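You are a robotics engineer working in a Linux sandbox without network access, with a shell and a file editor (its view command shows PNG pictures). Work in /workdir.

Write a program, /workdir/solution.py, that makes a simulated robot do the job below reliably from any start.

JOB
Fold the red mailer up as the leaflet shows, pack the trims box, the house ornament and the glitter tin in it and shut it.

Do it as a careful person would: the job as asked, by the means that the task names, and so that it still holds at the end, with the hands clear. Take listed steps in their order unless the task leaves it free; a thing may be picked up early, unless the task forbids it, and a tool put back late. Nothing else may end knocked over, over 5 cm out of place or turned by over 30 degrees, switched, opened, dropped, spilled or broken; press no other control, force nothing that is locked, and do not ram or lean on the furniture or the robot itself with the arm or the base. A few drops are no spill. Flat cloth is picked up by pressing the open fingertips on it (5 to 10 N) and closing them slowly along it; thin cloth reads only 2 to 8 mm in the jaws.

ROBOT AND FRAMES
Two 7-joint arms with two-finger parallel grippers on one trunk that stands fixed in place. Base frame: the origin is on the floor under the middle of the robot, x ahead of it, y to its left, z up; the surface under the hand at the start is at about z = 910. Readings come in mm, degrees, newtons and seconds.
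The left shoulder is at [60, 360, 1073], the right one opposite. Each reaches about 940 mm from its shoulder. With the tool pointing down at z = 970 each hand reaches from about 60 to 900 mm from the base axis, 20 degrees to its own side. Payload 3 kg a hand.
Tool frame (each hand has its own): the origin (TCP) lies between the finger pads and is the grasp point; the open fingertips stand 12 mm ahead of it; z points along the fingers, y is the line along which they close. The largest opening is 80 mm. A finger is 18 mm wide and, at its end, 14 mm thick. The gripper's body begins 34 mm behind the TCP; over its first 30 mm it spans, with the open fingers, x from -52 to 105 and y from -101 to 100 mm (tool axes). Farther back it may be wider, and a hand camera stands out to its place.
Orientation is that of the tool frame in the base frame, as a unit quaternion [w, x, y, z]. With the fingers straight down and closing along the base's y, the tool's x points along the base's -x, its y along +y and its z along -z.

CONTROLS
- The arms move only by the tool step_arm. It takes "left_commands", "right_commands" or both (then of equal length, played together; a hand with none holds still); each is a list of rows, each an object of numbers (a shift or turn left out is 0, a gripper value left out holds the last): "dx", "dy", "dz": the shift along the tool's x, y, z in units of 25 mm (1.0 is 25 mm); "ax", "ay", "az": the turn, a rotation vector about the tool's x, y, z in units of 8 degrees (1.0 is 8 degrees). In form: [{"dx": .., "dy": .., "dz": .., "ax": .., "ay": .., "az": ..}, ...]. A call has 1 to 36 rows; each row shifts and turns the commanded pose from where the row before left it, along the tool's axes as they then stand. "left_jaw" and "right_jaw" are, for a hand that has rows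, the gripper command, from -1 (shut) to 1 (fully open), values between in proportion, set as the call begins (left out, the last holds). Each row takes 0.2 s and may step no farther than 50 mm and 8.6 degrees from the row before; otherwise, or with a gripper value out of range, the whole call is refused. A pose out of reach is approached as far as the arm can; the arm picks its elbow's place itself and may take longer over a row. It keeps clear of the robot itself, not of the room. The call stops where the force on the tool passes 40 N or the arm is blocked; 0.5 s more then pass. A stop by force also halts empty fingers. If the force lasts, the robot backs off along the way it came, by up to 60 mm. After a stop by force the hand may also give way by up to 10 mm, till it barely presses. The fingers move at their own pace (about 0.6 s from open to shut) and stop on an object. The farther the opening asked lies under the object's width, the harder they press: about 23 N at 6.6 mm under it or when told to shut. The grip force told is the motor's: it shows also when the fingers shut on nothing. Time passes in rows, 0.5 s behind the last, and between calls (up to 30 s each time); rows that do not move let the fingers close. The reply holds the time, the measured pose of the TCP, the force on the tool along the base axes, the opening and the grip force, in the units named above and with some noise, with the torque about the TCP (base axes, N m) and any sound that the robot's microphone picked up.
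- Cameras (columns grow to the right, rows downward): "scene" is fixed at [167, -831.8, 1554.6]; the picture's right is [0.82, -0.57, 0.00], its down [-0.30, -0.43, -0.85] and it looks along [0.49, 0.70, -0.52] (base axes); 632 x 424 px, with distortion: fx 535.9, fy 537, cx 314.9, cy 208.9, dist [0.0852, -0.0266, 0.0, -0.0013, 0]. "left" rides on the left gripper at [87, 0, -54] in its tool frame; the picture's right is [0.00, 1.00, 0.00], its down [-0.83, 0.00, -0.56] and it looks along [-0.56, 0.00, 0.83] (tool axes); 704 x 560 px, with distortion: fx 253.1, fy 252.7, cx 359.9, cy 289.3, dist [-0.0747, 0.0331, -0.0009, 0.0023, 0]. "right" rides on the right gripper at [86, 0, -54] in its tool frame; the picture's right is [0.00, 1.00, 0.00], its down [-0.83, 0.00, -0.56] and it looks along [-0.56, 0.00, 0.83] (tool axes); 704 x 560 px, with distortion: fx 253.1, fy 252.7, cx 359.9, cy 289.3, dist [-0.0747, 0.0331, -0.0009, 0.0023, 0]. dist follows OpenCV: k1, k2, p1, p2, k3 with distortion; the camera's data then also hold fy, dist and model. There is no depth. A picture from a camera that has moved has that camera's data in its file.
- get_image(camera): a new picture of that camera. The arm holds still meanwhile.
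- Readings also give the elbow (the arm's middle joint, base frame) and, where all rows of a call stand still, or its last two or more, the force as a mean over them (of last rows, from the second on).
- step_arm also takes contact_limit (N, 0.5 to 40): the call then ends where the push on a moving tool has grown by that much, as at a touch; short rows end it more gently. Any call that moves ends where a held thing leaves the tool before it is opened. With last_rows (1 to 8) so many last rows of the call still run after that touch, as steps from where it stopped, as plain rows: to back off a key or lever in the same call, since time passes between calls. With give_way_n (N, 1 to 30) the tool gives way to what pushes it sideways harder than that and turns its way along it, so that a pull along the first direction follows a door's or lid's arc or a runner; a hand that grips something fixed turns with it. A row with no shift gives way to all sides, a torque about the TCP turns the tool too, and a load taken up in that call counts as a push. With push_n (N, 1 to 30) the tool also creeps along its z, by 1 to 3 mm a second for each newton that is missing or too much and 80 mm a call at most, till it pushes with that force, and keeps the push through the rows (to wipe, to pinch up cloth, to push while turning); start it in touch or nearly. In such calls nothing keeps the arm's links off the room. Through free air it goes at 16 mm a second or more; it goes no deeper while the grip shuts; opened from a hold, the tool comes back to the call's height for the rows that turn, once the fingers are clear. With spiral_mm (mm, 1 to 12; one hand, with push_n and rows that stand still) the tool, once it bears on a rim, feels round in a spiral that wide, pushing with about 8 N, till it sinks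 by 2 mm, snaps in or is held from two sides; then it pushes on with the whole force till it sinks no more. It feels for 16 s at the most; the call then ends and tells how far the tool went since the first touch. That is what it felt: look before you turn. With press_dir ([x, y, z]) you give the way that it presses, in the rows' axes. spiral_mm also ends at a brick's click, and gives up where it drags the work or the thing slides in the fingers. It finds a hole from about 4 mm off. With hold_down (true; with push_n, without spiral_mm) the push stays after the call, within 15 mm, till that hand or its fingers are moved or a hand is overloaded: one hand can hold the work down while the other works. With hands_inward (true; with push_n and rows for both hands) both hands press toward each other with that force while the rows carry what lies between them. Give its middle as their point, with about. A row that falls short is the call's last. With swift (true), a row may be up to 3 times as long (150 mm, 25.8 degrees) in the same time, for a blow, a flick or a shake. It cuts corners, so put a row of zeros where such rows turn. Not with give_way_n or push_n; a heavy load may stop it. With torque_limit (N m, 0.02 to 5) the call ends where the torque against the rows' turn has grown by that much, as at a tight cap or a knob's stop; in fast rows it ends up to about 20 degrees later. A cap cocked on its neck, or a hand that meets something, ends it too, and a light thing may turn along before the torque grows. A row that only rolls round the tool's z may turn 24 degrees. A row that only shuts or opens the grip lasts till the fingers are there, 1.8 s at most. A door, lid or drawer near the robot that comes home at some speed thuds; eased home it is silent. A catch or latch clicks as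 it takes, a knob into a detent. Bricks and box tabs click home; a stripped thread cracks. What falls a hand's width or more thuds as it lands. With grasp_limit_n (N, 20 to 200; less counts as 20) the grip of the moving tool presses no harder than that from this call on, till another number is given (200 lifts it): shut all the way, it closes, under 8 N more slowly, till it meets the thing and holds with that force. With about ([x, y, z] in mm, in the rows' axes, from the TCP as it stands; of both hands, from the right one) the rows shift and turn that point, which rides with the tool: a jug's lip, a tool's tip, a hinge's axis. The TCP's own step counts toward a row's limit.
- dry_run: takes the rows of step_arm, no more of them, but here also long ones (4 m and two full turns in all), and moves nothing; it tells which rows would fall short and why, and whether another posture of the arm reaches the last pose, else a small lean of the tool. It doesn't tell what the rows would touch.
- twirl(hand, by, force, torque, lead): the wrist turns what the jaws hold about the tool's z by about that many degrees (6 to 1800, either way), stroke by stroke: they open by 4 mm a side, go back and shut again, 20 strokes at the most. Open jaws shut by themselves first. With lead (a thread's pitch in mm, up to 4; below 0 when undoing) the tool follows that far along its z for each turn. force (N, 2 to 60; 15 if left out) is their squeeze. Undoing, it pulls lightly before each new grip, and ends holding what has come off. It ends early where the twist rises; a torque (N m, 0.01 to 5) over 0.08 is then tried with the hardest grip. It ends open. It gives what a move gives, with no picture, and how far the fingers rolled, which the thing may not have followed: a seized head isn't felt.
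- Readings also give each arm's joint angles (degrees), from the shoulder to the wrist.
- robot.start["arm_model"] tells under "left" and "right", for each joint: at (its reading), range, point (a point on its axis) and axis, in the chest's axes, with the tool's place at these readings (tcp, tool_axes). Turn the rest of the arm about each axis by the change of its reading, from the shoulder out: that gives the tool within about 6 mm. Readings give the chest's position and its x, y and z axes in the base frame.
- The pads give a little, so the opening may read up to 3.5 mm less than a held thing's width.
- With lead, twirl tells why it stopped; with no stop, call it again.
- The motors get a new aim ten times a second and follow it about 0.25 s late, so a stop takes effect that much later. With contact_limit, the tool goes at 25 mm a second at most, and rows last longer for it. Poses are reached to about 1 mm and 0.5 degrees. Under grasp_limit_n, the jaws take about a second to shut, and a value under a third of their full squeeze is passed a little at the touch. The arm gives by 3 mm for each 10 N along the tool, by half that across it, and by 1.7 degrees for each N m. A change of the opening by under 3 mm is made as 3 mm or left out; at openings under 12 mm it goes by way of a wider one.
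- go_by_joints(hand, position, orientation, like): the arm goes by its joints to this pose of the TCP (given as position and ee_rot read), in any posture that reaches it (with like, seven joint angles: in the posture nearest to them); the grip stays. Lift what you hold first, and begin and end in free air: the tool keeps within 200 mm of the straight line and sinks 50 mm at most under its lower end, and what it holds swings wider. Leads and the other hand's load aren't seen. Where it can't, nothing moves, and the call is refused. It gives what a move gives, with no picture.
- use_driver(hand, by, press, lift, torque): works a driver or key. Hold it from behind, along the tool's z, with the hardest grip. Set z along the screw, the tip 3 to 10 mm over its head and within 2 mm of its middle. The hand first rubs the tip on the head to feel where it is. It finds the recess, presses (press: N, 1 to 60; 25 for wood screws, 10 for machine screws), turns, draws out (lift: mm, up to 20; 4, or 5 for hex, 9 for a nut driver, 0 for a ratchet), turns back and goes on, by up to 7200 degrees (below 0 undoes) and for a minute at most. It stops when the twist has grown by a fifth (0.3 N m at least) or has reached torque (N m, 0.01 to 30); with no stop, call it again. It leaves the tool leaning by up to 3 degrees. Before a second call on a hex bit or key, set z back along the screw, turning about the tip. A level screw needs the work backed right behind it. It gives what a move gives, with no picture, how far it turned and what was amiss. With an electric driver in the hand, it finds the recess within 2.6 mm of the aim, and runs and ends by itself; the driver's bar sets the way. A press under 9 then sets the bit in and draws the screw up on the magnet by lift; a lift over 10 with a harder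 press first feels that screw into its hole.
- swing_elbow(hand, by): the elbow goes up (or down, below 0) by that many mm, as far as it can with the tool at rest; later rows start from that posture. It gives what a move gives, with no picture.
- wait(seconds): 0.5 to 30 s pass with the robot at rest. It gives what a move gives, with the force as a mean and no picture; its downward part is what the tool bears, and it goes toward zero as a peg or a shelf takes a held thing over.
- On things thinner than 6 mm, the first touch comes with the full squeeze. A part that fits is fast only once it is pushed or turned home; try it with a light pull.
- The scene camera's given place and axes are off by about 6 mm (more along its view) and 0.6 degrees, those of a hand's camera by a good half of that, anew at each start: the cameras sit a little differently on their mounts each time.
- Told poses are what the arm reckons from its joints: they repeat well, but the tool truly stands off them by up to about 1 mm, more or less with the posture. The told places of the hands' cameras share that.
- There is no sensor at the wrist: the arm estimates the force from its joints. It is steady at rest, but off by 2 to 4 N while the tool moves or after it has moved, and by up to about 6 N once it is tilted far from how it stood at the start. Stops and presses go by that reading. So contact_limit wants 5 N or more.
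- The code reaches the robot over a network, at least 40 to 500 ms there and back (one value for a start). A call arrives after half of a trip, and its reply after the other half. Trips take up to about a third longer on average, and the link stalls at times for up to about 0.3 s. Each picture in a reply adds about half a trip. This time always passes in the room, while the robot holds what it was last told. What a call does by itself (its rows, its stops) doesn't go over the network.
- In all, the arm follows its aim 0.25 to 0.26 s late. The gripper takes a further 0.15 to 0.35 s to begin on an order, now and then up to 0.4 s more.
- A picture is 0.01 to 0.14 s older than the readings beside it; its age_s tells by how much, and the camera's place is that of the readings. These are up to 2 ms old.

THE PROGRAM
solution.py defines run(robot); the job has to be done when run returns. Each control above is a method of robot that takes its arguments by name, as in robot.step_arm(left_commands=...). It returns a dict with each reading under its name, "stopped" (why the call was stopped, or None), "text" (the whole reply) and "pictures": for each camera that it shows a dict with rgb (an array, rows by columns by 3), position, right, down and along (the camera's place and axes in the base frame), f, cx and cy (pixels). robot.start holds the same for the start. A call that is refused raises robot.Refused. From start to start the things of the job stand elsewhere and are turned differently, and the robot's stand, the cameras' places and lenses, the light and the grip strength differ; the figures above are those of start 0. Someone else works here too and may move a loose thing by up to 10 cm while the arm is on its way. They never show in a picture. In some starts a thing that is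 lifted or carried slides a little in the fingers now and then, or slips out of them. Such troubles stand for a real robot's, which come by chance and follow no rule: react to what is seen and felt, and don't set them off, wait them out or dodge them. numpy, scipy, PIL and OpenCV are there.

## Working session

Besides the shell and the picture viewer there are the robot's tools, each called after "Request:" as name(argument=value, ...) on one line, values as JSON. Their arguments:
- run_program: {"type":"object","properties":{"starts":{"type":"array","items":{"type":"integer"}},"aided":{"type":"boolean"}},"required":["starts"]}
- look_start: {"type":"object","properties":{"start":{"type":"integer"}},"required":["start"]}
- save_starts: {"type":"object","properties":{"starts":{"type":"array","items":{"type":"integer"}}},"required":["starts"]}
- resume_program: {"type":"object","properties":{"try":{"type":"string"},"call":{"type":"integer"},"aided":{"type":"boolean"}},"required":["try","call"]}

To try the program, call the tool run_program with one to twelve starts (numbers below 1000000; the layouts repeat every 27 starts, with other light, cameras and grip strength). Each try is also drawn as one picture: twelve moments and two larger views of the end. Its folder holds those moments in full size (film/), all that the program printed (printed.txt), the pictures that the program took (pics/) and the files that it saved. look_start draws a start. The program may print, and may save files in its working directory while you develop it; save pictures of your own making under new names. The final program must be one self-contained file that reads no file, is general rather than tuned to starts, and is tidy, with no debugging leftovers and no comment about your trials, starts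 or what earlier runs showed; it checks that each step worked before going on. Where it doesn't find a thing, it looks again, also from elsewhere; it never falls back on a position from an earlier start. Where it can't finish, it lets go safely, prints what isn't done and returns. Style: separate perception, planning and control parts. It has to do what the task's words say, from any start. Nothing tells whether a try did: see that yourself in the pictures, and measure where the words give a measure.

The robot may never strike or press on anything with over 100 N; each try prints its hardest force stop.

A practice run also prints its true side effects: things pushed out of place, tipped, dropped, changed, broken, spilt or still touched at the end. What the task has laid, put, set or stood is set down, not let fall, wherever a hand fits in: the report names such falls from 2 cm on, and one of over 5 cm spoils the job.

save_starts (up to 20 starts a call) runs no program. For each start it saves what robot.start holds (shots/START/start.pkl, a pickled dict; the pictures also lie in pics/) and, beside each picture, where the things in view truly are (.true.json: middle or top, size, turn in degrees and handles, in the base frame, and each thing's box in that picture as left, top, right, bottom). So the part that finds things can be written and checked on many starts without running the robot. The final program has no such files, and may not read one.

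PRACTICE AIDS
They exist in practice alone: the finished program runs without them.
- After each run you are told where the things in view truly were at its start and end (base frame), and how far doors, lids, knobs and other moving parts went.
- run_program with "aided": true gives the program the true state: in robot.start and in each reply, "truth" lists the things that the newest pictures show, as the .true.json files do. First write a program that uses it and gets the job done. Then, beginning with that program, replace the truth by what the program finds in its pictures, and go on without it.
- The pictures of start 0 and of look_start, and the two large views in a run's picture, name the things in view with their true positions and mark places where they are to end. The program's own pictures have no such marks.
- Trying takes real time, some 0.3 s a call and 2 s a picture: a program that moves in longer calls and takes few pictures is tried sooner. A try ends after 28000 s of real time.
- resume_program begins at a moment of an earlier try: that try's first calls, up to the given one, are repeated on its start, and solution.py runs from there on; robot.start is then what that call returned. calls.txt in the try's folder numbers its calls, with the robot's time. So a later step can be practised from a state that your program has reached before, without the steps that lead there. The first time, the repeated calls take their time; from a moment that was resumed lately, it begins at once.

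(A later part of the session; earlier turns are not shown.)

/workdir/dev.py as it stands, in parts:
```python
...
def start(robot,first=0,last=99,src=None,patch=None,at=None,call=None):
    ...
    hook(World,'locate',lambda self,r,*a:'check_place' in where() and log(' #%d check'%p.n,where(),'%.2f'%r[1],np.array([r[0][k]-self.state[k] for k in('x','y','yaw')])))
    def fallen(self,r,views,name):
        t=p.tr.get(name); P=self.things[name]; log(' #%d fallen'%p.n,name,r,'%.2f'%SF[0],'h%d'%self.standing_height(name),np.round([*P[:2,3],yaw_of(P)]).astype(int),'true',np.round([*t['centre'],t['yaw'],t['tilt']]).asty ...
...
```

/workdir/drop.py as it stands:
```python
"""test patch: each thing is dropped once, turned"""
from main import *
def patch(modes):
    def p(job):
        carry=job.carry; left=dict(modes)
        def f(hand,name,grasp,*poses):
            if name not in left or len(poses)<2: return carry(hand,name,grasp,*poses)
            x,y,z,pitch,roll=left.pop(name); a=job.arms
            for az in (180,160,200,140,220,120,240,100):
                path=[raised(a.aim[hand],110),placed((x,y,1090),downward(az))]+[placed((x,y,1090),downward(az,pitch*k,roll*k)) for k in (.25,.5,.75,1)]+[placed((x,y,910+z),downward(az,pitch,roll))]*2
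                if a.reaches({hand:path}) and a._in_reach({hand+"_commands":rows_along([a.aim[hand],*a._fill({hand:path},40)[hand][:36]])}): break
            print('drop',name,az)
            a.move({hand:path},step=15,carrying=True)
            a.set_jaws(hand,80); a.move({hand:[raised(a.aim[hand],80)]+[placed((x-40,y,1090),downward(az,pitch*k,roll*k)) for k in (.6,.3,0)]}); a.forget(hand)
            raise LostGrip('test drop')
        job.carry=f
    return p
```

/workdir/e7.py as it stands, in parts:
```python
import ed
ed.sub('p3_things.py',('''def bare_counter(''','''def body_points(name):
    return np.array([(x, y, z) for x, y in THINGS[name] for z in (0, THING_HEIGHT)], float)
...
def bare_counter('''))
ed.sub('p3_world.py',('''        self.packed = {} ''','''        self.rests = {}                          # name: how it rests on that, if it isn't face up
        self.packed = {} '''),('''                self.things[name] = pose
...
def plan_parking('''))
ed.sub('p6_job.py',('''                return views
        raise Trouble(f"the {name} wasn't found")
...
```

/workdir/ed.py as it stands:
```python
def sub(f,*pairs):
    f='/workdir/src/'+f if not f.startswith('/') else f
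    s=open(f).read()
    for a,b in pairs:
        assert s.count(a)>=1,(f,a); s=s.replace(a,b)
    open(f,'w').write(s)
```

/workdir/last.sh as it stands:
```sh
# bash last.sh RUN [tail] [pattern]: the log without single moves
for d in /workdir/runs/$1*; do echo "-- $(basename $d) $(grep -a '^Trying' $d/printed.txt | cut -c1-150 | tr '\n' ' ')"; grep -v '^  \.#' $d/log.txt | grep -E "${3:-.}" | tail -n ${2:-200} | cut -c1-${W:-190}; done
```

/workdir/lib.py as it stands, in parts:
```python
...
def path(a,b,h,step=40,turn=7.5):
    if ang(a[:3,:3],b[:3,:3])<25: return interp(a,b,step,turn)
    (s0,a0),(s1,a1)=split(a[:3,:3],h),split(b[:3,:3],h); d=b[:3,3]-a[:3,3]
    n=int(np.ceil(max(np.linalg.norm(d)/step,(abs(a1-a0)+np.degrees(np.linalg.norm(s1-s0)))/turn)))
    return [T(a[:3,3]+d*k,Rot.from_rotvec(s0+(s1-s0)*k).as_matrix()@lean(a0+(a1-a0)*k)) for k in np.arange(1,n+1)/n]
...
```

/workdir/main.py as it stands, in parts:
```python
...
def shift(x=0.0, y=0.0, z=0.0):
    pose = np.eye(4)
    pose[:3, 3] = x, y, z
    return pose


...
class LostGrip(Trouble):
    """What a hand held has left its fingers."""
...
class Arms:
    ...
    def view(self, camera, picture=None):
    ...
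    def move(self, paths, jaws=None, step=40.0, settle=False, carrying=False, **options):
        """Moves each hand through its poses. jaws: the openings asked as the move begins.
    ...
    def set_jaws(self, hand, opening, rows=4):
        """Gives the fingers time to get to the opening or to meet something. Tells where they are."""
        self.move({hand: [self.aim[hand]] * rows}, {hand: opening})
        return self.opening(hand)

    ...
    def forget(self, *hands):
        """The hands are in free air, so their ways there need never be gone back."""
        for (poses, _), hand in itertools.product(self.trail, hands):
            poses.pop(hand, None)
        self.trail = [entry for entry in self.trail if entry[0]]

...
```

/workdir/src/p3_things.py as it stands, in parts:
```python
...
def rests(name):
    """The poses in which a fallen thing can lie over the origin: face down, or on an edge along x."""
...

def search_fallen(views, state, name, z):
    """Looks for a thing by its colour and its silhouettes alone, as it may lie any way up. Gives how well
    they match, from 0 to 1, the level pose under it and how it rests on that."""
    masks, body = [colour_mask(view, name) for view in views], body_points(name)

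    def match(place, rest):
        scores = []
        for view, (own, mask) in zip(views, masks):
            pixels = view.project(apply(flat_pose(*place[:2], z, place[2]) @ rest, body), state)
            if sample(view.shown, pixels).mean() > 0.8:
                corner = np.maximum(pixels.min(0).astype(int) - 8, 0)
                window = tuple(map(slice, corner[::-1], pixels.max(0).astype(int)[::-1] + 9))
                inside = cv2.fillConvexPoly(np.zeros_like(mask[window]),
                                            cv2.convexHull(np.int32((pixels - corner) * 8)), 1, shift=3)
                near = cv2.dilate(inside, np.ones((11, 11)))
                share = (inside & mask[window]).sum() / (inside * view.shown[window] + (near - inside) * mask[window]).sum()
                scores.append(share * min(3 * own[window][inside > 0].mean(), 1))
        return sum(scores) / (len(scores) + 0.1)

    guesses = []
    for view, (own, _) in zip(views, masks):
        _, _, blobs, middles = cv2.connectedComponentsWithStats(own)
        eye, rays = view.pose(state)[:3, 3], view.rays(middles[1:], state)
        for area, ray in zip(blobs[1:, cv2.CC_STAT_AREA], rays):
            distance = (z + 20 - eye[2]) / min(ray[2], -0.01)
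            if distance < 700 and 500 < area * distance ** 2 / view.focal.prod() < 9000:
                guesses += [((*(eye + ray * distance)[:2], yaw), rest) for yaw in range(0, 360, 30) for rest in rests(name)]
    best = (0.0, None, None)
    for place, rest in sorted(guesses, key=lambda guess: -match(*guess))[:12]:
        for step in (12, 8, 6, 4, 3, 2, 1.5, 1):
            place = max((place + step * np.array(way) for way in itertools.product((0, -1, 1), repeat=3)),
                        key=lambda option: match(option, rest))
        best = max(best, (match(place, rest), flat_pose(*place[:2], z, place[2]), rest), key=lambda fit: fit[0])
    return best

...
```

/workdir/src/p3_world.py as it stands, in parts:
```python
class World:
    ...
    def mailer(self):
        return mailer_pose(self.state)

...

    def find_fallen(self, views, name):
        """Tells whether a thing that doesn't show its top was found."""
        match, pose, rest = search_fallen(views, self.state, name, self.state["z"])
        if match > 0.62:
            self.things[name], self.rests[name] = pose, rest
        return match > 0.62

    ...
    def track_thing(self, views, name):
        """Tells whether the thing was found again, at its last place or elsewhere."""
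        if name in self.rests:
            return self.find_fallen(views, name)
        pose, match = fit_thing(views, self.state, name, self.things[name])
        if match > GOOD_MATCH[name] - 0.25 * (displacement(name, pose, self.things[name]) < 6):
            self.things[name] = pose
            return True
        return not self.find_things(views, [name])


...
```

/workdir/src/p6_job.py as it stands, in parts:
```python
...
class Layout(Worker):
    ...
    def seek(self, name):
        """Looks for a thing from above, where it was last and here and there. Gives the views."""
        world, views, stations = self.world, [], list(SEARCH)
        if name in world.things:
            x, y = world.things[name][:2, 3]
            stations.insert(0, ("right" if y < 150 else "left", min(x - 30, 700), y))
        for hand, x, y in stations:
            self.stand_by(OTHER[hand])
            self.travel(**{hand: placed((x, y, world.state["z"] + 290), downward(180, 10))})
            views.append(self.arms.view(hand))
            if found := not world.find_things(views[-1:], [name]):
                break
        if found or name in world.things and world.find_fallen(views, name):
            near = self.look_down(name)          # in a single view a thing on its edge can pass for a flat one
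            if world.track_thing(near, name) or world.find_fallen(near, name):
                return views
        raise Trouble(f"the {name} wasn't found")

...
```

```bash
cd /workdir; bash last.sh 116 100 | grep -v "look \|check" | cut -c1-170; grep MOVED runs/116*/log.txt | cut -c1-120
```

```text
-- 116_start41 Trying to pack the trims box: test drop. Trying to pack the house ornament: test drop. Trying to pack the glitter tin: test drop. Trying to pack the glitte
== 8 pack the trims box call 432 t=718
 #438 trims box True [ 736 -216  -51] err (array([-1. ,  1.4,  0. , -0.2]), 0) [298.3 168.5   9. ]
  #448 pack>put_in:2303  heard: thud
== TROUBLE #450 test drop
  #453 go_by_joints retire>take_posture:1548  [  7 -31  27 146  40  32 -39] [  7 -34  -9 132  -5  82   0]
 #473 trims box False [ 769 -197  -99] err (array([ 10.4,  -2.9, -31. ,  -9.2]), 90) [275.2 190.8  40. ]
 #473 fallen trims box True 0.67 h80 [ 760 -195   86] true [ 759 -194  950  -90   90]
 #510 fallen trims box True 0.85 h0 [ 706 -195   93] true [ 709 -195  919  -90  180]
 #518 fallen trims box True 0.72 h0 [ 710 -194   92] true [ 709 -195  919  -90  180]
 #518 trims box True [ 710 -194   92] err (array([0.8, 1.3, 0. , 1.5]), 180) [275.8 141.    9. ]
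 #523 fallen trims box True 0.85 h0 [ 708 -194   92] true [ 709 -195  919  -90  180]
 #523 trims box True [ 708 -194   92] err (array([-0.6,  1.5,  0. ,  1.5]), 180) [275.8 141.    9. ]
 #541 fallen trims box True 0.72 h0 [589 140  90] true [571 136 922 -92 180]
 #541 trims box True [589 140  90] err (array([17.7,  4.2, -3. ,  1.5]), 180) [-55.5   3.6  12. ]
  #544 go_by_joints retire>take_posture:1548  [  7 -31  27 146  39  31 -39] [  6 -34  -8 132  -5  82   0]
== 9 pack the house ornament call 548 t=925
 #556 house ornament True [ 527 -266   10] err (array([ 0.7, -0.5,  0. ,  0.6]), 0) [345.4 -42.    9. ]
 #564 house ornament True [ 526 -263    9] err (array([-0.2,  2. ,  0. ,  0.1]), 0) [345.4 -42.    9. ]
 #580 house ornament True [ 508 -223  -70] err (array([ 1.7, -0. ,  0. , -0. ]), 0) [303.3 -61.9   9. ]
 #585 house ornament True [ 505 -222  -70] err (array([-1.3,  1.3,  0. , -0.2]), 0) [303.3 -61.9   9. ]
  #596 pack>put_in:2303  heard: thud
== TROUBLE #598 test drop
 #616 house ornament True [ 802 -196  -90] err (array([ 2. , -1. ,  0. ,  0.2]), 0) [276.3 231.9   9. ]
 #628 house ornament True [ 799 -194  -90] err (array([-0.7,  0.9,  0. , -0.1]), 0) [276.  232.1   9. ]
 #646 house ornament True [570  26 -88] err (array([-2. ,  0.5,  0. ,  0. ]), 0) [54.6  4.5 12. ]
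== 10 pack the glitter tin call 652 t=1109
 #658 glitter tin True [ 629 -257   37] err (array([ -1.7,   2.4,   0. , -29.8]), 0) [338.6  62.5   9. ]
  #668 pack>put_in:2303  heard: thud
== TROUBLE #670 test drop
  #673 go_by_joints retire>take_posture:1548  [  7 -31  27 146  39  32 -39] [  2 -34  -5 132  -3  82  -2]
 #699 fallen glitter tin True 0.74 h0 [ 715 -195    7] true [ 715 -197  919  113  180]
 #707 fallen glitter tin True 0.71 h0 [ 715 -197   -1] true [ 715 -197  919  113  180]
 #707 glitter tin True [ 715 -197   -1] err (array([-0.3, -0.2,  0. , 66. ]), 180) [277. 147.   9.]
 #719 fallen glitter tin True 0.87 h0 [ 714 -195   10] true [ 715 -197  919  113  180]
 #719 glitter tin True [ 714 -195   10] err (array([-0.6,  2.2,  0. , 77. ]), 180) [277.  146.7   9. ]
  #727 put_in>carry:1947 stopped in row 6 (right hand): the held thing left the tool; the commanded pose is now the measured one
== TROUBLE #727 the thing left the fingers
 #755 fallen glitter tin True 0.92 h0 [ 650 -204   25] true [ 651 -205  919  104  180]
 #763 fallen glitter tin True 0.67 h0 [ 651 -207   42] true [ 651 -205  919  104  180]
 #763 glitter tin True [ 651 -207   42] err (array([  0.4,  -2.2,   0. , -62. ]), 180) [284.9  82.5   9. ]
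 #775 fallen glitter tin True 0.75 h51 [ 645 -193   76] true [ 651 -205  919  104  180]
 #775 glitter tin True [ 645 -193   76] err (array([ -5.9,  11.9,   0. , -27.5]), 180) [284.6  82.3   9. ]
 #804 fallen glitter tin True 0.91 h0 [ 651 -204  -23] true [ 651 -205  919  104  180]
 #812 fallen glitter tin True 0.67 h0 [ 650 -207   17] true [ 651 -205  919  104  180]
 #812 glitter tin True [ 650 -207   17] err (array([ -0.9,  -1.6,   0. , -87. ]), 180) [284.6  82.3   9. ]
 #817 fallen glitter tin True 0.74 h51 [ 642 -191   38] true [ 651 -205  919  104  180]
 #817 glitter tin True [ 642 -191   38] err (array([ -9. ,  13.6,   0. , -65.5]), 180) [284.6  82.3   9. ]
 #846 fallen glitter tin True 0.91 h0 [ 650 -203   14] true [ 651 -205  919  104  180]
 #854 fallen glitter tin True 0.68 h0 [ 650 -207   16] true [ 651 -205  919  104  180]
 #854 glitter tin True [ 650 -207   16] err (array([ -0.6,  -2.2,   0. , -88. ]), 180) [284.6  82.3   9. ]
 #859 fallen glitter tin True 0.75 h51 [ 641 -191   42] true [ 651 -205  919  104  180]
 #859 glitter tin True [ 641 -191   42] err (array([ -9.9,  13.8,   0. , -61.5]), 180) [284.6  82.3   9. ]
 #888 fallen glitter tin True 0.91 h0 [ 651 -204   23] true [ 651 -205  919  104  180]
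 #896 fallen glitter tin True 0.68 h0 [ 651 -207   12] true [ 651 -205  919  104  180]
 #896 glitter tin True [ 651 -207   12] err (array([ 0.2, -2.2,  0. , 88. ]), 180) [284.6  82.3   9. ]
 #901 fallen glitter tin True 0.74 h51 [ 642 -188   46] true [ 651 -205  919  104  180]
 #901 glitter tin True [ 642 -188   46] err (array([ -9. ,  17.4,   0. , -57.5]), 180) [284.6  82.3   9. ]
 #930 fallen glitter tin True 0.91 h0 [ 651 -203    0] true [ 651 -205  919  104  180]
 #938 fallen glitter tin True 0.68 h0 [ 651 -208    0] true [ 651 -205  919  104  180]
 #938 glitter tin True [ 651 -208    0] err (array([ 0.1, -2.6,  0. , 76. ]), 180) [284.6  82.3   9. ]
== TROUBLE #938 the glitter tin could not be taken
  #941 go_by_joints retire>take_posture:1548  [  7 -31  27 146  39  32 -39] [ -2 -34  -2 133   0  82  -4]
 #967 fallen glitter tin True 0.92 h0 [ 651 -204   -8] true [ 651 -205  919  104  180]
 #975 fallen glitter tin True 0.67 h0 [ 651 -206   29] true [ 651 -205  919  104  180]
 #975 glitter tin True [ 651 -206   29] err (array([  0.5,  -1.1,   0. , -75. ]), 180) [284.6  82.5   9. ]
 #987 fallen glitter tin True 0.75 h51 [ 642 -189   48] true [ 651 -205  919  104  180]
 #987 glitter tin True [ 642 -189   48] err (array([ -9.3,  15.6,   0. , -56. ]), 180) [284.6  82.6   9. ]
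 #1016 fallen glitter tin True 0.91 h0 [ 650 -204   44] true [ 651 -205  919  104  180]
 #1024 fallen glitter tin True 0.67 h0 [ 651 -207   30] true [ 651 -205  919  104  180]
 #1024 glitter tin True [ 651 -207   30] err (array([  0.4,  -2.1,   0. , -74. ]), 180) [284.6  82.6   9. ]
 #1029 fallen glitter tin True 0.74 h51 [ 642 -191   39] true [ 651 -205  919  104  180]
 #1029 glitter tin True [ 642 -191   39] err (array([ -9.2,  13.9,   0. , -65. ]), 180) [284.6  82.6   9. ]
 #1058 fallen glitter tin True 0.91 h0 [ 650 -203   -2] true [ 651 -205  919  104  180]
 #1066 fallen glitter tin True 0.68 h0 [ 651 -207   19] true [ 651 -205  919  104  180]
 #1066 glitter tin True [ 651 -207   19] err (array([  0.3,  -1.6,   0. , -85. ]), 180) [284.6  82.6   9. ]
 #1071 fallen glitter tin True 0.74 h51 [ 647 -202   83] true [ 651 -205  919  104  180]
 #1071 glitter tin True [ 647 -202   83] err (array([ -3.9,   2.9,   0. , -21. ]), 180) [284.6  82.6   9. ]
 #1087 fallen glitter tin True 0.74 h51 [558  78 100] true [564  79 922  41 180]
 #1087 glitter tin True [558  78 100] err (array([-6.1, -0.8, -3. , 59. ]), 180) [ 0.3 -3.6 12. ]
== END call 1093 t=1840
  .#443 MOVED trims box [ 737 -216  919  -51] -> [ 734 -218  950  -51    0] since 442
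  .#447 MOVED trims box [ 734 -218  950  -51] -> [ 767 -195 1074  -90   79] since 443
  .#448 MOVED trims box [ 767 -195 1074  -90] -> [ 758 -195  950  -90   92] since 447
  .#487 MOVED trims box [ 759 -195  950  -90] -> [ 709 -195  919  -90  180] since 486
  .#528 MOVED trims box [ 709 -194  919  -89] -> [ 706 -194  951  -89  180] since 527
  .#531 MOVED trims box [ 706 -194  951  -89] -> [ 572  116 1018  -91  160] since 528
  .#535 MOVED trims box [ 572  116 1018  -91] -> [570 128 934 -91 160] since 533
  .#536 MOVED trims box [570 128 934 -91] -> [570 130 922 -91 180] since 535
  .#569 MOVED house ornament [ 528 -271  919   23] -> [ 528 -271  950   23    0] since 568
  .#573 MOVED house ornament [ 528 -271  950   23] -> [ 538 -209  951 -103    0] since 569
  .#575 MOVED house ornament [ 538 -209  951 -103] -> [ 505 -223  951  -70    0] since 573
  .#576 MOVED house ornament [ 505 -223  951  -70] -> [ 506 -223  920  -70    0] since 575
  .#590 MOVED house ornament [ 505 -222  919  -70] -> [ 503 -223  951  -70    0] since 589
  .#594 MOVED house ornament [ 503 -223  951  -70] -> [ 771 -195 1093  -90   63] since 590
  .#595 MOVED house ornament [ 771 -195 1093  -90] -> [ 769 -195 1081  -90   77] since 594
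  .#596 MOVED house ornament [ 769 -195 1081  -90] -> [ 800 -195  919  -90    0] since 595
  .#633 MOVED house ornament [ 801 -195  919  -91] -> [ 798 -195  950  -91    1] since 632
  .#636 MOVED house ornament [ 798 -195  950  -91] -> [ 573   45 1017  -91   20] since 633
  .#640 MOVED house ornament [ 573   45 1017  -91] -> [571  32 934 -90  20] since 638
  .#641 MOVED house ornament [571  32 934 -90] -> [571  29 922 -89   0] since 640
  .#663 MOVED glitter tin [ 630 -257  919   67] -> [ 629 -258  951   67    0] since 662
  .#667 MOVED glitter tin [ 629 -258  951   67] -> [ 768 -195 1075   86   83] since 663
  .#668 MOVED glitter tin [ 768 -195 1075   86] -> [ 715 -197  919  113  180] since 667
  .#724 MOVED glitter tin [ 715 -196  919  113] -> [ 713 -196  951  113  180] since 723
  .#727 MOVED glitter tin [ 713 -196  951  113] -> [ 651 -205  919  104  180] since 724
  .#1076 MOVED glitter tin [ 646 -203  919  104] -> [ 646 -204  950  104  180] since 1075
  .#1079 MOVED glitter tin [ 646 -204  950  104] -> [ 566   80 1025   37  180] since 1076
  .#1083 MOVED glitter tin [ 566   80 1025   37] -> [564  78 940  41 180] since 1081
  .#1084 MOVED glitter tin [564  78 940  41] -> [564  79 922  41 180] since 1083
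```

```bash
cd /workdir; cat > /tmp/e.py <<'E'
import sys; sys.path.insert(0,'/workdir')
import ed
ed.sub('p6_job.py',('''if world.track_thing(near, name) or world.find_fallen(near, name):''','''if found and world.track_thing(near, name) or world.find_fallen(near, name):'''))
ed.sub('p3_things.py',('''def search_fallen(views, state, name, z):
    """Looks for a thing by its colour and its silhouettes alone, as it may lie any way up. Gives how well
    they match, from 0 to 1, the level pose under it and how it rests on that."""''','''def search_fallen(views, state, name, ways):
    """Looks for a thing by its colour and its silhouettes alone, as it rests in one of these ways. Gives
    how well they match, from 0 to 1, the level pose under it and how it rests on that."""
    z = state["z"]'''),
('''guesses += [((*(eye + ray * distance)[:2], yaw), rest) for yaw in range(0, 360, 30) for rest in rests(name)]''',
'''guesses += [((*(eye + ray * distance)[:2], yaw), rest) for yaw in range(0, 360, 30) for rest in ways]'''),
('''                share = (inside & mask[window]).sum() / (inside * view.shown[window] + (near - inside) * mask[window]).sum()
                scores.append(share * min(3 * own[window][inside > 0].mean(), 1))''','''                union = (inside * view.shown[window] + (near - inside) * mask[window]).sum()
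                scores.append((inside & mask[window]).sum() / union * min(3 * own[window][inside > 0].mean(), 1))'''))
ed.sub('p3_world.py',('''    def find_fallen(self, views, name):
        """Tells whether a thing that doesn't show its top was found."""
        match, pose, rest = search_fallen(views, self.state, name, self.state["z"])''','''    def find_fallen(self, views, name, ways=None):
        """Tells whether a thing that doesn't show its top was found. ways: how it may rest, if that is known."""
        match, pose, rest = search_fallen(views, self.state, name, ways or list(rests(name)))'''),
('''return self.find_fallen(views, name)
''','''return self.find_fallen(views, name, [self.rests[name]])
'''))
E
python3 /tmp/e.py; bash build.sh; sed -i 's/def fallen(self,r,views,name):/def fallen(self,r,views,name,*a):/' dev.py
cat >> drop.py <<'E'
def inbox(modes):
    def p(job):
        carry=job.carry; left=dict(modes)
        def f(hand,name,grasp,*poses):
            carry(hand,name,grasp,*poses)
            if name not in left or len(poses)<2: return
            du,dv,dz=left.pop(name); a=job.arms
            a.move({hand:[shift(*job.world.mailer[:3,:3]@(du,dv,dz))@a.aim[hand]]*2}); a.set_jaws(hand,70); a.forget(hand)
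            raise LostGrip('test drop')
        job.carry=f
    return p
E
cat > solution.py <<'E'
import sys; sys.path.insert(0,'/workdir')
import dev,drop
M={'trims box':(15,-3,0)}
def run(robot): dev.start(robot,first=8,src='109_start41',patch=drop.inbox(M))
E
grep -n "SLOT" src/*.py
```

```text
src/p4_poses.py:176:SLOTS = {"trims box": -1, "house ornament": 1, "glitter tin": 0}
src/p4_poses.py:177:SLOT_U = 55.5
src/p4_room.py:200:    return placed((0, -5 * (name == "house ornament"), 5), downward(azimuth, 7 if SLOTS[name] else 3), (0, 0, TIP))
src/p7_fold.py:267:        strays = sum(abs(pose[0, 3] - SLOT_U * SLOTS[other]) > 9 for other, pose in world.packed.items())
src/p7_fold.py:268:        side = 0 if strays else SLOTS[name]
src/p7_fold.py:282:        world.things[name] = world.mailer @ shift(SLOT_U * side, 3, CARD) @ facing
src/p7_fold.py:369:                *[(f"pack the {name}", partial(self.pack, name)) for name in SLOTS],
```

Request:
resume_program(try="109_start41", call=432, aided=true)

```text
start 41: the program ran to its end; ended at 1172 s after 265 calls; force stops 0; side effects: gift trims was dropped, not set down; trims box was let fall 9 cm into its place; picture: runs/117_start41/film.png
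truly, at the start (base frame, mm): red mailer middle [617.0, 52.0, 911.0], turned -106.0 degrees; trims box middle [737.0, -217.0, 919.0], turned -51.0 degrees; red mailer inside top [621.0, 51.0, 913.0], turned -106.0 degrees; house ornament middle [526.0, -265.0, 919.0], turned 9.0 degrees; glitter tin middle [631.0, -259.0, 919.0], turned 67.0 degrees; red mailer left front ear middle [567.0, 191.0, 911.0], turned to -0.0 degrees (shut 90.0, open 0.0); window wall middle [442.0, -390.0, 949.0], turned -135.0 degrees; red mailer left outer wall middle [654.0, 180.0, 911.0], turned to -0.0 degrees (shut 90.0, open 0.0); red mailer front wall middle [533.0, 77.0, 911.0], turned to 0.0 degrees (shut 90.0, open 0.0); red door gable middle [502.0, -450.0, 975.0], turned -135.0 degrees; window wall middle [472.0, -420.0, 949.0], turned -135.0 degrees; red mailer left wall top middle [664.0, 216.0, 911.0], turned to 0.0 degrees (shut 90.0, open 0.0); red mailer left inner wall middle [674.0, 251.0, 911.0], turned to 0.0 degrees (shut 90.0, open 0.0); snowy tree middle [565.0, -357.0, 957.0], turned -90.0 degrees; blue window gable middle [531.0, -479.0, 975.0], turned -135.0 degrees; red mailer left back ear middle [733.0, 143.0, 911.0], turned to 0.0 degrees (shut 90.0, open 0.0)
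truly, at the end (base frame, mm): red mailer right wall top middle [568.0, -15.0, 980.0], turned to 89.1 degrees (shut 90.0, open 0.0); red mailer left wall top middle [568.0, 175.0, 980.0], turned to 89.5 degrees (shut 90.0, open 0.0); red mailer right front ear middle [538.0, -15.0, 944.0], turned to 89.5 degrees (shut 90.0, open 0.0); red mailer left front ear middle [538.0, 175.0, 944.0], turned to 89.5 degrees (shut 90.0, open 0.0); red mailer right lid wing middle [570.0, -6.0, 952.0], turned to 92.2 degrees (shut 90.0, open 0.0); red mailer left lid wing middle [570.0, 166.0, 952.0], turned to 92.5 degrees (shut 90.0, open 0.0); red mailer right outer wall middle [568.0, -18.0, 946.0], turned to 89.6 degrees (shut 90.0, open 0.0); red mailer left outer wall middle [568.0, 179.0, 946.0], turned to 89.6 degrees (shut 90.0, open 0.0); red mailer right inner wall middle [568.0, -11.0, 946.0], turned to 90.3 degrees (shut 90.0, open 0.0); red mailer left inner wall middle [568.0, 172.0, 946.0], turned to 89.9 degrees (shut 90.0, open 0.0); red mailer lid middle [569.0, 80.0, 977.0], turned to 91.4 degrees (shut 90.0, open 0.0); red mailer front wall middle [514.0, 80.0, 945.0], turned to 89.3 degrees (shut 90.0, open 0.0); dishwasher tablet middle [620.0, 360.0, 917.0], turned -66.0 degrees; dishwasher tablet middle [635.0, 420.0, 917.0], turned -78.0 degrees; dishwasher program dial middle [453.0, 315.0, 797.0], turned to 0.0 degrees (shut 0.0, open 240.0); snowy tree middle [565.0, -357.0, 957.0], turned -90.0 degrees
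truly, parts that move: red mailer left front ear turns from 90 (shut) to 0 (open) degrees: -0 at the start, -0 to 89.5 on the way, 89.5 at the end; red mailer left outer wall turns from 90 (shut) to 0 (open) degrees: -0 at the start, -0 to 90.3 on the way, 89.6 at the end; red mailer front wall turns from 90 (shut) to 0 (open) degrees: 0 at the start, 0 to 89.9 on the way, 89.3 at the end; red mailer left wall top turns from 90 (shut) to 0 (open) degrees: 0 at the start, 0 to 89.5 on the way, 89.5 at the end; red mailer left inner wall turns from 90 (shut) to 0 (open) degrees: 0 at the start, 0 to 90 on the way, 89.9 at the end; red mailer left back ear turns from 90 (shut) to 0 (open) degrees: 0 at the start, 0 to 89.5 on the way, 89.5 at the end; red mailer left lid wing turns from 90 (shut) to 0 (open) degrees: -0.6 at the start, -0.6 to 171.9 on the way, 92.5 at the end; red mailer right lid wing turns from 90 (shut) to 0 (open) degrees: -0.8 at the start, -0.8 to 172 on the way, 92.2 at the end
Trying to pack the trims box: test drop.
Trying to pack the house ornament: the house ornament isn't seen in the box.
```

```bash
cd /workdir; bash last.sh 117 100 | grep -v "check" | cut -c1-170; grep MOVED runs/117*/log.txt | cut -c1-120
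```

```text
-- 117_start41 Trying to pack the trims box: test drop. Trying to pack the house ornament: the house ornament isn't seen in the box. 
== 8 pack the trims box call 432 t=718
 #438 trims box True [ 736 -216  -51] err (array([-0.9,  1.4,  0. , -0.2]), 0) [298.3 168.5   9. ]
== TROUBLE #448 test drop
 #454 pack>look 0.86 [568  81 -90] err [-0.3  0.7  0.1] rfe~89 rbe~89 lbe~89
 #470 trims box True [569 104 -90] err (array([-0.1, -0.7, -3. , -0.1]), 0) [-24.3   1.3  12. ]
 #476 pack>look 0.83 [568  81 -90] err [-0.4  0.5  0.1] lbe~89
== 9 pack the house ornament call 476 t=793
 #484 house ornament True [ 527 -266   10] err (array([ 0.6, -0.6,  0. ,  0.7]), 0) [345.5 -42.    9. ]
 #492 house ornament True [ 526 -263    9] err (array([-0.4,  2.1,  0. ,  0.2]), 0) [345.5 -42.    9. ]
 #508 house ornament True [ 508 -221  -76] err (array([ 1.4,  0. ,  0. , -0. ]), 0) [301.4 -60.9   9. ]
 #512 house ornament True [ 508 -221  -76] err (array([ 0.9, -0.3,  0. , -0.2]), 0) [301.4 -60.9   9. ]
 #530 house ornament False [571  81  90] err (array([  5.6,  16.5, -11. ,   0.1]), 28) [16.5 -2.6 23. ]
== TROUBLE #530 the house ornament isn't seen in the box
 #536 pack>look 0.84 [568  80 -90] err [-0.2  0.5  0.1] lbe~89
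 #552 house ornament True [565  59  89] err (array([ -0.5,  -3.4, -13. ,  -1.2]), 26) [18.5 -2.8 22. ]
 #558 pack>look 0.84 [568  81 -90] err [-0.4  0.6  0.1] lbe~89
== 10 pack the glitter tin call 558 t=932
 #564 glitter tin True [ 629 -257   37] err (array([ -1.7,   2.1,   0. , -29.8]), 0) [339.6  63.1   9. ]
 #580 glitter tin True [584 110  38] err (array([ 16.8,   9.3, -29. , -23.1]), 20) [-20.4  -0.6  38. ]
 #586 pack>look 0.85 [568  80 -90] err [-0.2  0.5  0.1] lbe~89
== 11 fold the lid's wings call 586 t=974
 #611 fold_wing>look 0.84 [567  80 -90] err [ 0.   0.1 -0.2] lw=92-0
 #636 fold_wing>look 0.85 [567  80 -90] err [-0.9  0.5 -0.3] rw=92+0 lw=92-0
== 12 fold the tuck flap call 636 t=1056
  #664 go_by_joints retire>take_posture:1549  [  7 -31  27 147  39  31 -38] [ 30  17 -44 126  82 101  38]
 #668 crease_tuck>look 0.85 [568  80 -90] err [-0.2  0.3 -0.1] t=50+1 rw=92+0 lw=92-0
== 13 shut the lid call 668 t=1112
 #697 shut_lid>look 0.81 [568  80 -90] err [-0.2  0.4 -0. ] rw=92+1 lw=92-0
== END call 697 t=1171
  .#443 MOVED trims box [ 736 -215  919  -51] -> [ 734 -217  950  -51    0] since 442
  .#446 MOVED trims box [ 734 -217  950  -51] -> [ 572  116 1016  -90   20] since 443
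  .#447 MOVED trims box [ 572  116 1016  -90] -> [ 569  101 1016  -90   20] since 446
  .#448 MOVED trims box [ 569  101 1016  -90] -> [569 105 922 -90   0] since 447
  .#497 MOVED house ornament [ 527 -271  919   22] -> [ 528 -272  951   22    0] since 496
  .#501 MOVED house ornament [ 528 -272  951   22] -> [ 539 -209  951 -107    1] since 497
  .#503 MOVED house ornament [ 539 -209  951 -107] -> [ 508 -222  951  -77    1] since 501
  .#504 MOVED house ornament [ 508 -222  951  -77] -> [ 507 -221  920  -76    1] since 503
  .#517 MOVED house ornament [ 507 -222  919  -76] -> [ 509 -221  951  -76    0] since 516
  .#520 MOVED house ornament [ 509 -221  951  -76] -> [ 541 -162  995   91    0] since 517
  .#522 MOVED house ornament [ 541 -162  995   91] -> [ 567   80 1026   90    0] since 520
  .#526 MOVED house ornament [ 567   80 1027   90] -> [567  81 943  90   0] since 524
  .#529 MOVED house ornament [566  79 940  90] -> [565  65 933  90  29] since 527
  .#569 MOVED glitter tin [ 630 -257  919   67] -> [ 629 -258  951   67    0] since 568
  .#572 MOVED glitter tin [ 629 -258  951   67] -> [ 568   80 1043   60    1] since 569
  .#576 MOVED glitter tin [ 568   80 1043   60] -> [566  80 960  60   1] since 574
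  .#577 MOVED glitter tin [566  80 960  60] -> [567 101 948  61  20] since 576
```

```bash
cd /workdir; cp main.py solution.py; cp main.py main_v118.py; rm -rf src_bak6; cp -r src src_bak6
```

```text
(no output)
```

Request:
run_program(starts=[48,49,50,51,52,53,54,55,56,57,58,59])

```text
start 48: the program ran to its end; ended at 1077 s after 641 calls; force stops 0; side effects: none; picture: runs/118_start48/film.png
truly, at the start (base frame, mm): red mailer middle [642.0, 96.0, 911.0], turned -112.0 degrees; trims box middle [776.0, -183.0, 919.0], turned -64.0 degrees; red mailer inside top [646.0, 95.0, 913.0], turned -112.0 degrees; house ornament middle [574.0, -223.0, 919.0], turned -178.0 degrees; glitter tin middle [656.0, -157.0, 919.0], turned 144.0 degrees; window wall middle [492.0, -340.0, 949.0], turned -135.0 degrees; window wall middle [522.0, -370.0, 949.0], turned -135.0 degrees; red door gable middle [552.0, -400.0, 975.0], turned -135.0 degrees; snowy tree middle [615.0, -307.0, 957.0], turned -90.0 degrees; blue window gable middle [581.0, -430.0, 975.0], turned -135.0 degrees; wall holder middle [537.0, -385.0, 919.0], turned -135.0 degrees; red mailer right inner wall middle [566.0, -96.0, 911.0], turned to 0.0 degrees (shut 90.0, open 0.0); snowy tree middle [668.0, -360.0, 957.0], turned -90.0 degrees; red mailer left front ear middle [606.0, 239.0, 911.0], turned to -0.0 degrees (shut 90.0, open 0.0); red mailer front wall middle [561.0, 129.0, 911.0], turned to 0.0 degrees (shut 90.0, open 0.0); red mailer left outer wall middle [691.0, 219.0, 911.0], turned to -0.0 degrees (shut 90.0, open 0.0)
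truly, at the end (base frame, mm): red mailer right wall top middle [572.0, 5.0, 980.0], turned to 88.4 degrees (shut 90.0, open 0.0); red mailer left wall top middle [570.0, 195.0, 980.0], turned to 88.9 degrees (shut 90.0, open 0.0); red mailer left front ear middle [540.0, 195.0, 944.0], turned to 89.5 degrees (shut 90.0, open 0.0); red mailer right lid wing middle [574.0, 14.0, 952.0], turned to 92.2 degrees (shut 90.0, open 0.0); red mailer right outer wall middle [572.0, 1.0, 946.0], turned to 89.6 degrees (shut 90.0, open 0.0); red mailer left lid wing middle [572.0, 186.0, 952.0], turned to 92.4 degrees (shut 90.0, open 0.0); red mailer right inner wall middle [572.0, 9.0, 946.0], turned to 91.0 degrees (shut 90.0, open 0.0); red mailer left outer wall middle [570.0, 199.0, 946.0], turned to 89.6 degrees (shut 90.0, open 0.0); red mailer left inner wall middle [570.0, 191.0, 946.0], turned to 90.5 degrees (shut 90.0, open 0.0); red mailer lid middle [572.0, 100.0, 977.0], turned to 91.4 degrees (shut 90.0, open 0.0); red mailer front wall middle [517.0, 99.0, 945.0], turned to 89.3 degrees (shut 90.0, open 0.0); window wall middle [492.0, -340.0, 949.0], turned -135.0 degrees; dishwasher tablet middle [670.0, 410.0, 917.0], turned -66.0 degrees; snowy tree middle [615.0, -307.0, 957.0], turned -90.0 degrees; dishwasher program dial middle [503.0, 365.0, 797.0], turned to 0.0 degrees (shut 0.0, open 240.0); window wall middle [522.0, -370.0, 949.0], turned -135.0 degrees
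truly, parts that move: red mailer right inner wall turns from 90 (shut) to 0 (open) degrees: 0 at the start, 0 to 110 on the way, 91 at the end; red mailer left front ear turns from 90 (shut) to 0 (open) degrees: -0 at the start, -27.9 to 124.1 on the way, 89.5 at the end; red mailer front wall turns from 90 (shut) to 0 (open) degrees: 0 at the start, 0 to 147.3 on the way, 89.3 at the end; red mailer left outer wall turns from 90 (shut) to 0 (open) degrees: -0 at the start, -0 to 90.4 on the way, 89.6 at the end; red mailer right wall top turns from 90 (shut) to 0 (open) degrees: 0 at the start, -0.6 to 98.9 on the way, 88.4 at the end; red mailer right outer wall turns from 90 (shut) to 0 (open) degrees: -0 at the start, -2.6 to 90.4 on the way, 89.6 at the end; red mailer right back ear turns from 90 (shut) to 0 (open) degrees: 0 at the start, -25 to 135.4 on the way, 89.5 at the end; red mailer left wall top turns from 90 (shut) to 0 (open) degrees: 0 at the start, 0 to 99.1 on the way, 88.9 at the end
The mailer is folded, packed and shut.

start 49: the program ran to its end; ended at 950 s after 639 calls; force stops 0; side effects: none; picture: runs/118_start49/film.png
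truly, at the start (base frame, mm): red mailer middle [647.0, -16.0, 911.0], turned 2.0 degrees; trims box middle [730.0, -216.0, 919.0], turned 93.0 degrees; red mailer inside top [647.0, -12.0, 913.0], turned 2.0 degrees; house ornament middle [531.0, -289.0, 919.0], turned -9.0 degrees; glitter tin middle [609.0, -327.0, 919.0], turned -101.0 degrees; window wall middle [442.0, -440.0, 949.0], turned -135.0 degrees; window wall middle [472.0, -470.0, 949.0], turned -135.0 degrees; red door gable middle [502.0, -500.0, 975.0], turned -135.0 degrees; snowy tree middle [565.0, -407.0, 957.0], turned -90.0 degrees; blue window gable middle [531.0, -529.0, 975.0], turned -135.0 degrees; wall holder middle [487.0, -485.0, 919.0], turned -135.0 degrees; snowy tree middle [618.0, -460.0, 957.0], turned -90.0 degrees; red mailer lid middle [641.0, 159.0, 911.0], turned to -0.0 degrees (shut 90.0, open 0.0); red mailer left lid wing middle [529.0, 155.0, 911.0], turned to 0.0 degrees (shut 90.0, open 0.0); red mailer back wall middle [644.0, 72.0, 911.0], turned to -0.0 degrees (shut 90.0, open 0.0); red mailer left back ear middle [525.0, 67.0, 911.0], turned to 0.0 degrees (shut 90.0, open 0.0)
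truly, at the end (base frame, mm): red mailer right wall top middle [552.0, -35.0, 980.0], turned to 88.2 degrees (shut 90.0, open 0.0); red mailer left wall top middle [551.0, 155.0, 980.0], turned to 90.0 degrees (shut 90.0, open 0.0); red mailer right front ear middle [521.0, -35.0, 944.0], turned to 89.5 degrees (shut 90.0, open 0.0); red mailer right lid wing middle [553.0, -27.0, 952.0], turned to 90.8 degrees (shut 90.0, open 0.0); red mailer left lid wing middle [553.0, 147.0, 952.0], turned to 90.3 degrees (shut 90.0, open 0.0); red mailer right outer wall middle [552.0, -39.0, 946.0], turned to 89.6 degrees (shut 90.0, open 0.0); red mailer left outer wall middle [551.0, 159.0, 946.0], turned to 89.6 degrees (shut 90.0, open 0.0); red mailer right inner wall middle [552.0, -31.0, 946.0], turned to 91.2 degrees (shut 90.0, open 0.0); red mailer left inner wall middle [551.0, 151.0, 946.0], turned to 89.4 degrees (shut 90.0, open 0.0); red mailer lid middle [552.0, 60.0, 977.0], turned to 91.5 degrees (shut 90.0, open 0.0); red mailer front wall middle [497.0, 60.0, 945.0], turned to 89.3 degrees (shut 90.0, open 0.0); dishwasher tablet middle [622.0, 311.0, 917.0], turned -63.0 degrees; dishwasher tablet middle [635.0, 370.0, 917.0], turned -78.0 degrees; dishwasher program dial middle [453.0, 265.0, 797.0], turned to 0.0 degrees (shut 0.0, open 240.0); dishwasher tablet middle [620.0, 430.0, 917.0], turned -90.0 degrees; dishwasher start button middle [462.0, -18.0, 791.0], slid to -0.0 (shut 0.0, open 2.0)
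truly, parts that move: red mailer lid turns from 90 (shut) to 0 (open) degrees: -0 at the start, -6.7 to 91.5 on the way, 91.5 at the end; red mailer left lid wing turns from 90 (shut) to 0 (open) degrees: 0 at the start, -1.2 to 171 on the way, 90.3 at the end; red mailer back wall turns from 90 (shut) to 0 (open) degrees: -0 at the start, -0 to 148.4 on the way, 91 at the end; red mailer left back ear turns from 90 (shut) to 0 (open) degrees: 0 at the start, -26.7 to 131.3 on the way, 89.5 at the end; red mailer front wall turns from 90 (shut) to 0 (open) degrees: 0 at the start, 0 to 146.6 on the way, 89.3 at the end; red mailer tuck flap turns from 90 (shut) to 0 (open) degrees: -0 at the start, -0 to 112.2 on the way, 88.2 at the end; red mailer left front ear turns from 90 (shut) to 0 (open) degrees: -0 at the start, -26.6 to 123.6 on the way, 89.5 at the end; red mailer right lid wing turns from 90 (shut) to 0 (open) degrees: 0 at the start, -1 to 171.7 on the way, 90.8 at the end
The mailer is folded, packed and shut.

start 50: the program ran to its end; ended at 1150 s after 726 calls; force stops 0; side effects: none; picture: runs/118_start50/film.png
truly, at the start (base frame, mm): red mailer middle [628.0, 181.0, 911.0], turned -97.0 degrees; trims box middle [765.0, -148.0, 919.0], turned 122.0 degrees; red mailer inside top [632.0, 181.0, 913.0], turned -97.0 degrees; house ornament middle [514.0, -57.0, 919.0], turned -169.0 degrees; glitter tin middle [560.0, -164.0, 919.0], turned 8.0 degrees; red mailer front wall middle [541.0, 193.0, 911.0], turned to 0.0 degrees (shut 90.0, open 0.0); snowy tree middle [618.0, -310.0, 957.0], turned -90.0 degrees; red mailer left front ear middle [557.0, 310.0, 911.0], turned to -0.0 degrees (shut 90.0, open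 0.0); snowy tree middle [565.0, -257.0, 957.0], turned -90.0 degrees; blue window gable middle [531.0, -379.0, 975.0], turned -135.0 degrees; red door gable middle [502.0, -350.0, 975.0], turned -135.0 degrees; window wall middle [472.0, -320.0, 949.0], turned -135.0 degrees; red mailer right front ear middle [527.0, 75.0, 911.0], turned to -0.0 degrees (shut 90.0, open 0.0); red mailer left outer wall middle [645.0, 313.0, 911.0], turned to -0.0 degrees (shut 90.0, open 0.0); window wall middle [442.0, -290.0, 949.0], turned -135.0 degrees; red mailer left wall top middle [650.0, 350.0, 911.0], turned to 0.0 degrees (shut 90.0, open 0.0)
truly, at the end (base frame, mm): trims box middle [569.0, 148.0, 922.0], turned 96.0 degrees; house ornament middle [575.0, 43.0, 922.0], turned -81.0 degrees; glitter tin middle [587.0, 95.0, 922.0], turned 157.0 degrees; red mailer left wall top middle [560.0, 196.0, 980.0], turned to 88.6 degrees (shut 90.0, open 0.0); red mailer right wall top middle [560.0, 6.0, 980.0], turned to 89.3 degrees (shut 90.0, open 0.0); red mailer left lid wing middle [557.0, 188.0, 965.0], turned to 90.5 degrees (shut 90.0, open 0.0); red mailer right lid wing middle [557.0, 14.0, 965.0], turned to 91.3 degrees (shut 90.0, open 0.0); red mailer left front ear middle [529.0, 196.0, 944.0], turned to 89.5 degrees (shut 90.0, open 0.0); red mailer left outer wall middle [560.0, 199.0, 946.0], turned to 89.6 degrees (shut 90.0, open 0.0); red mailer right outer wall middle [560.0, 2.0, 946.0], turned to 89.6 degrees (shut 90.0, open 0.0); red mailer tuck flap middle [510.0, 101.0, 969.0], turned to 99.4 degrees (shut 90.0, open 0.0); red mailer lid middle [562.0, 101.0, 990.0], turned to 78.0 degrees (shut 90.0, open 0.0); red mailer front wall middle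 [505.0, 101.0, 945.0], turned to 89.1 degrees (shut 90.0, open 0.0); window wall middle [442.0, -290.0, 949.0], turned -135.0 degrees; snowy tree middle [565.0, -257.0, 957.0], turned -90.0 degrees; window wall middle [472.0, -320.0, 949.0], turned -135.0 degrees
truly, parts that move: red mailer front wall turns from 90 (shut) to 0 (open) degrees: 0 at the start, 0 to 146.3 on the way, 89.1 at the end; red mailer left front ear turns from 90 (shut) to 0 (open) degrees: -0 at the start, -26 to 128.2 on the way, 89.5 at the end; red mailer right front ear turns from 90 (shut) to 0 (open) degrees: -0 at the start, -26 to 123.8 on the way, 89.5 at the end; red mailer left outer wall turns from 90 (shut) to 0 (open) degrees: -0 at the start, -0 to 90.4 on the way, 89.6 at the end; red mailer left wall top turns from 90 (shut) to 0 (open) degrees: 0 at the start, 0 to 99.1 on the way, 88.6 at the end; red mailer right wall top turns from 90 (shut) to 0 (open) degrees: 0 at the start, -0.3 to 98.2 on the way, 89.3 at the end; red mailer right outer wall turns from 90 (shut) to 0 (open) degrees: -0 at the start, -1.6 to 90.4 on the way, 89.6 at the end; red mailer right inner wall turns from 90 (shut) to 0 (open) degrees: 0 at the start, 0 to 113.2 on the way, 90.1 at the end
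The mailer is folded, packed and shut.

start 51: the program ran to its end; ended at 1038 s after 710 calls; force stops 0; side effects: none; picture: runs/118_start51/film.png
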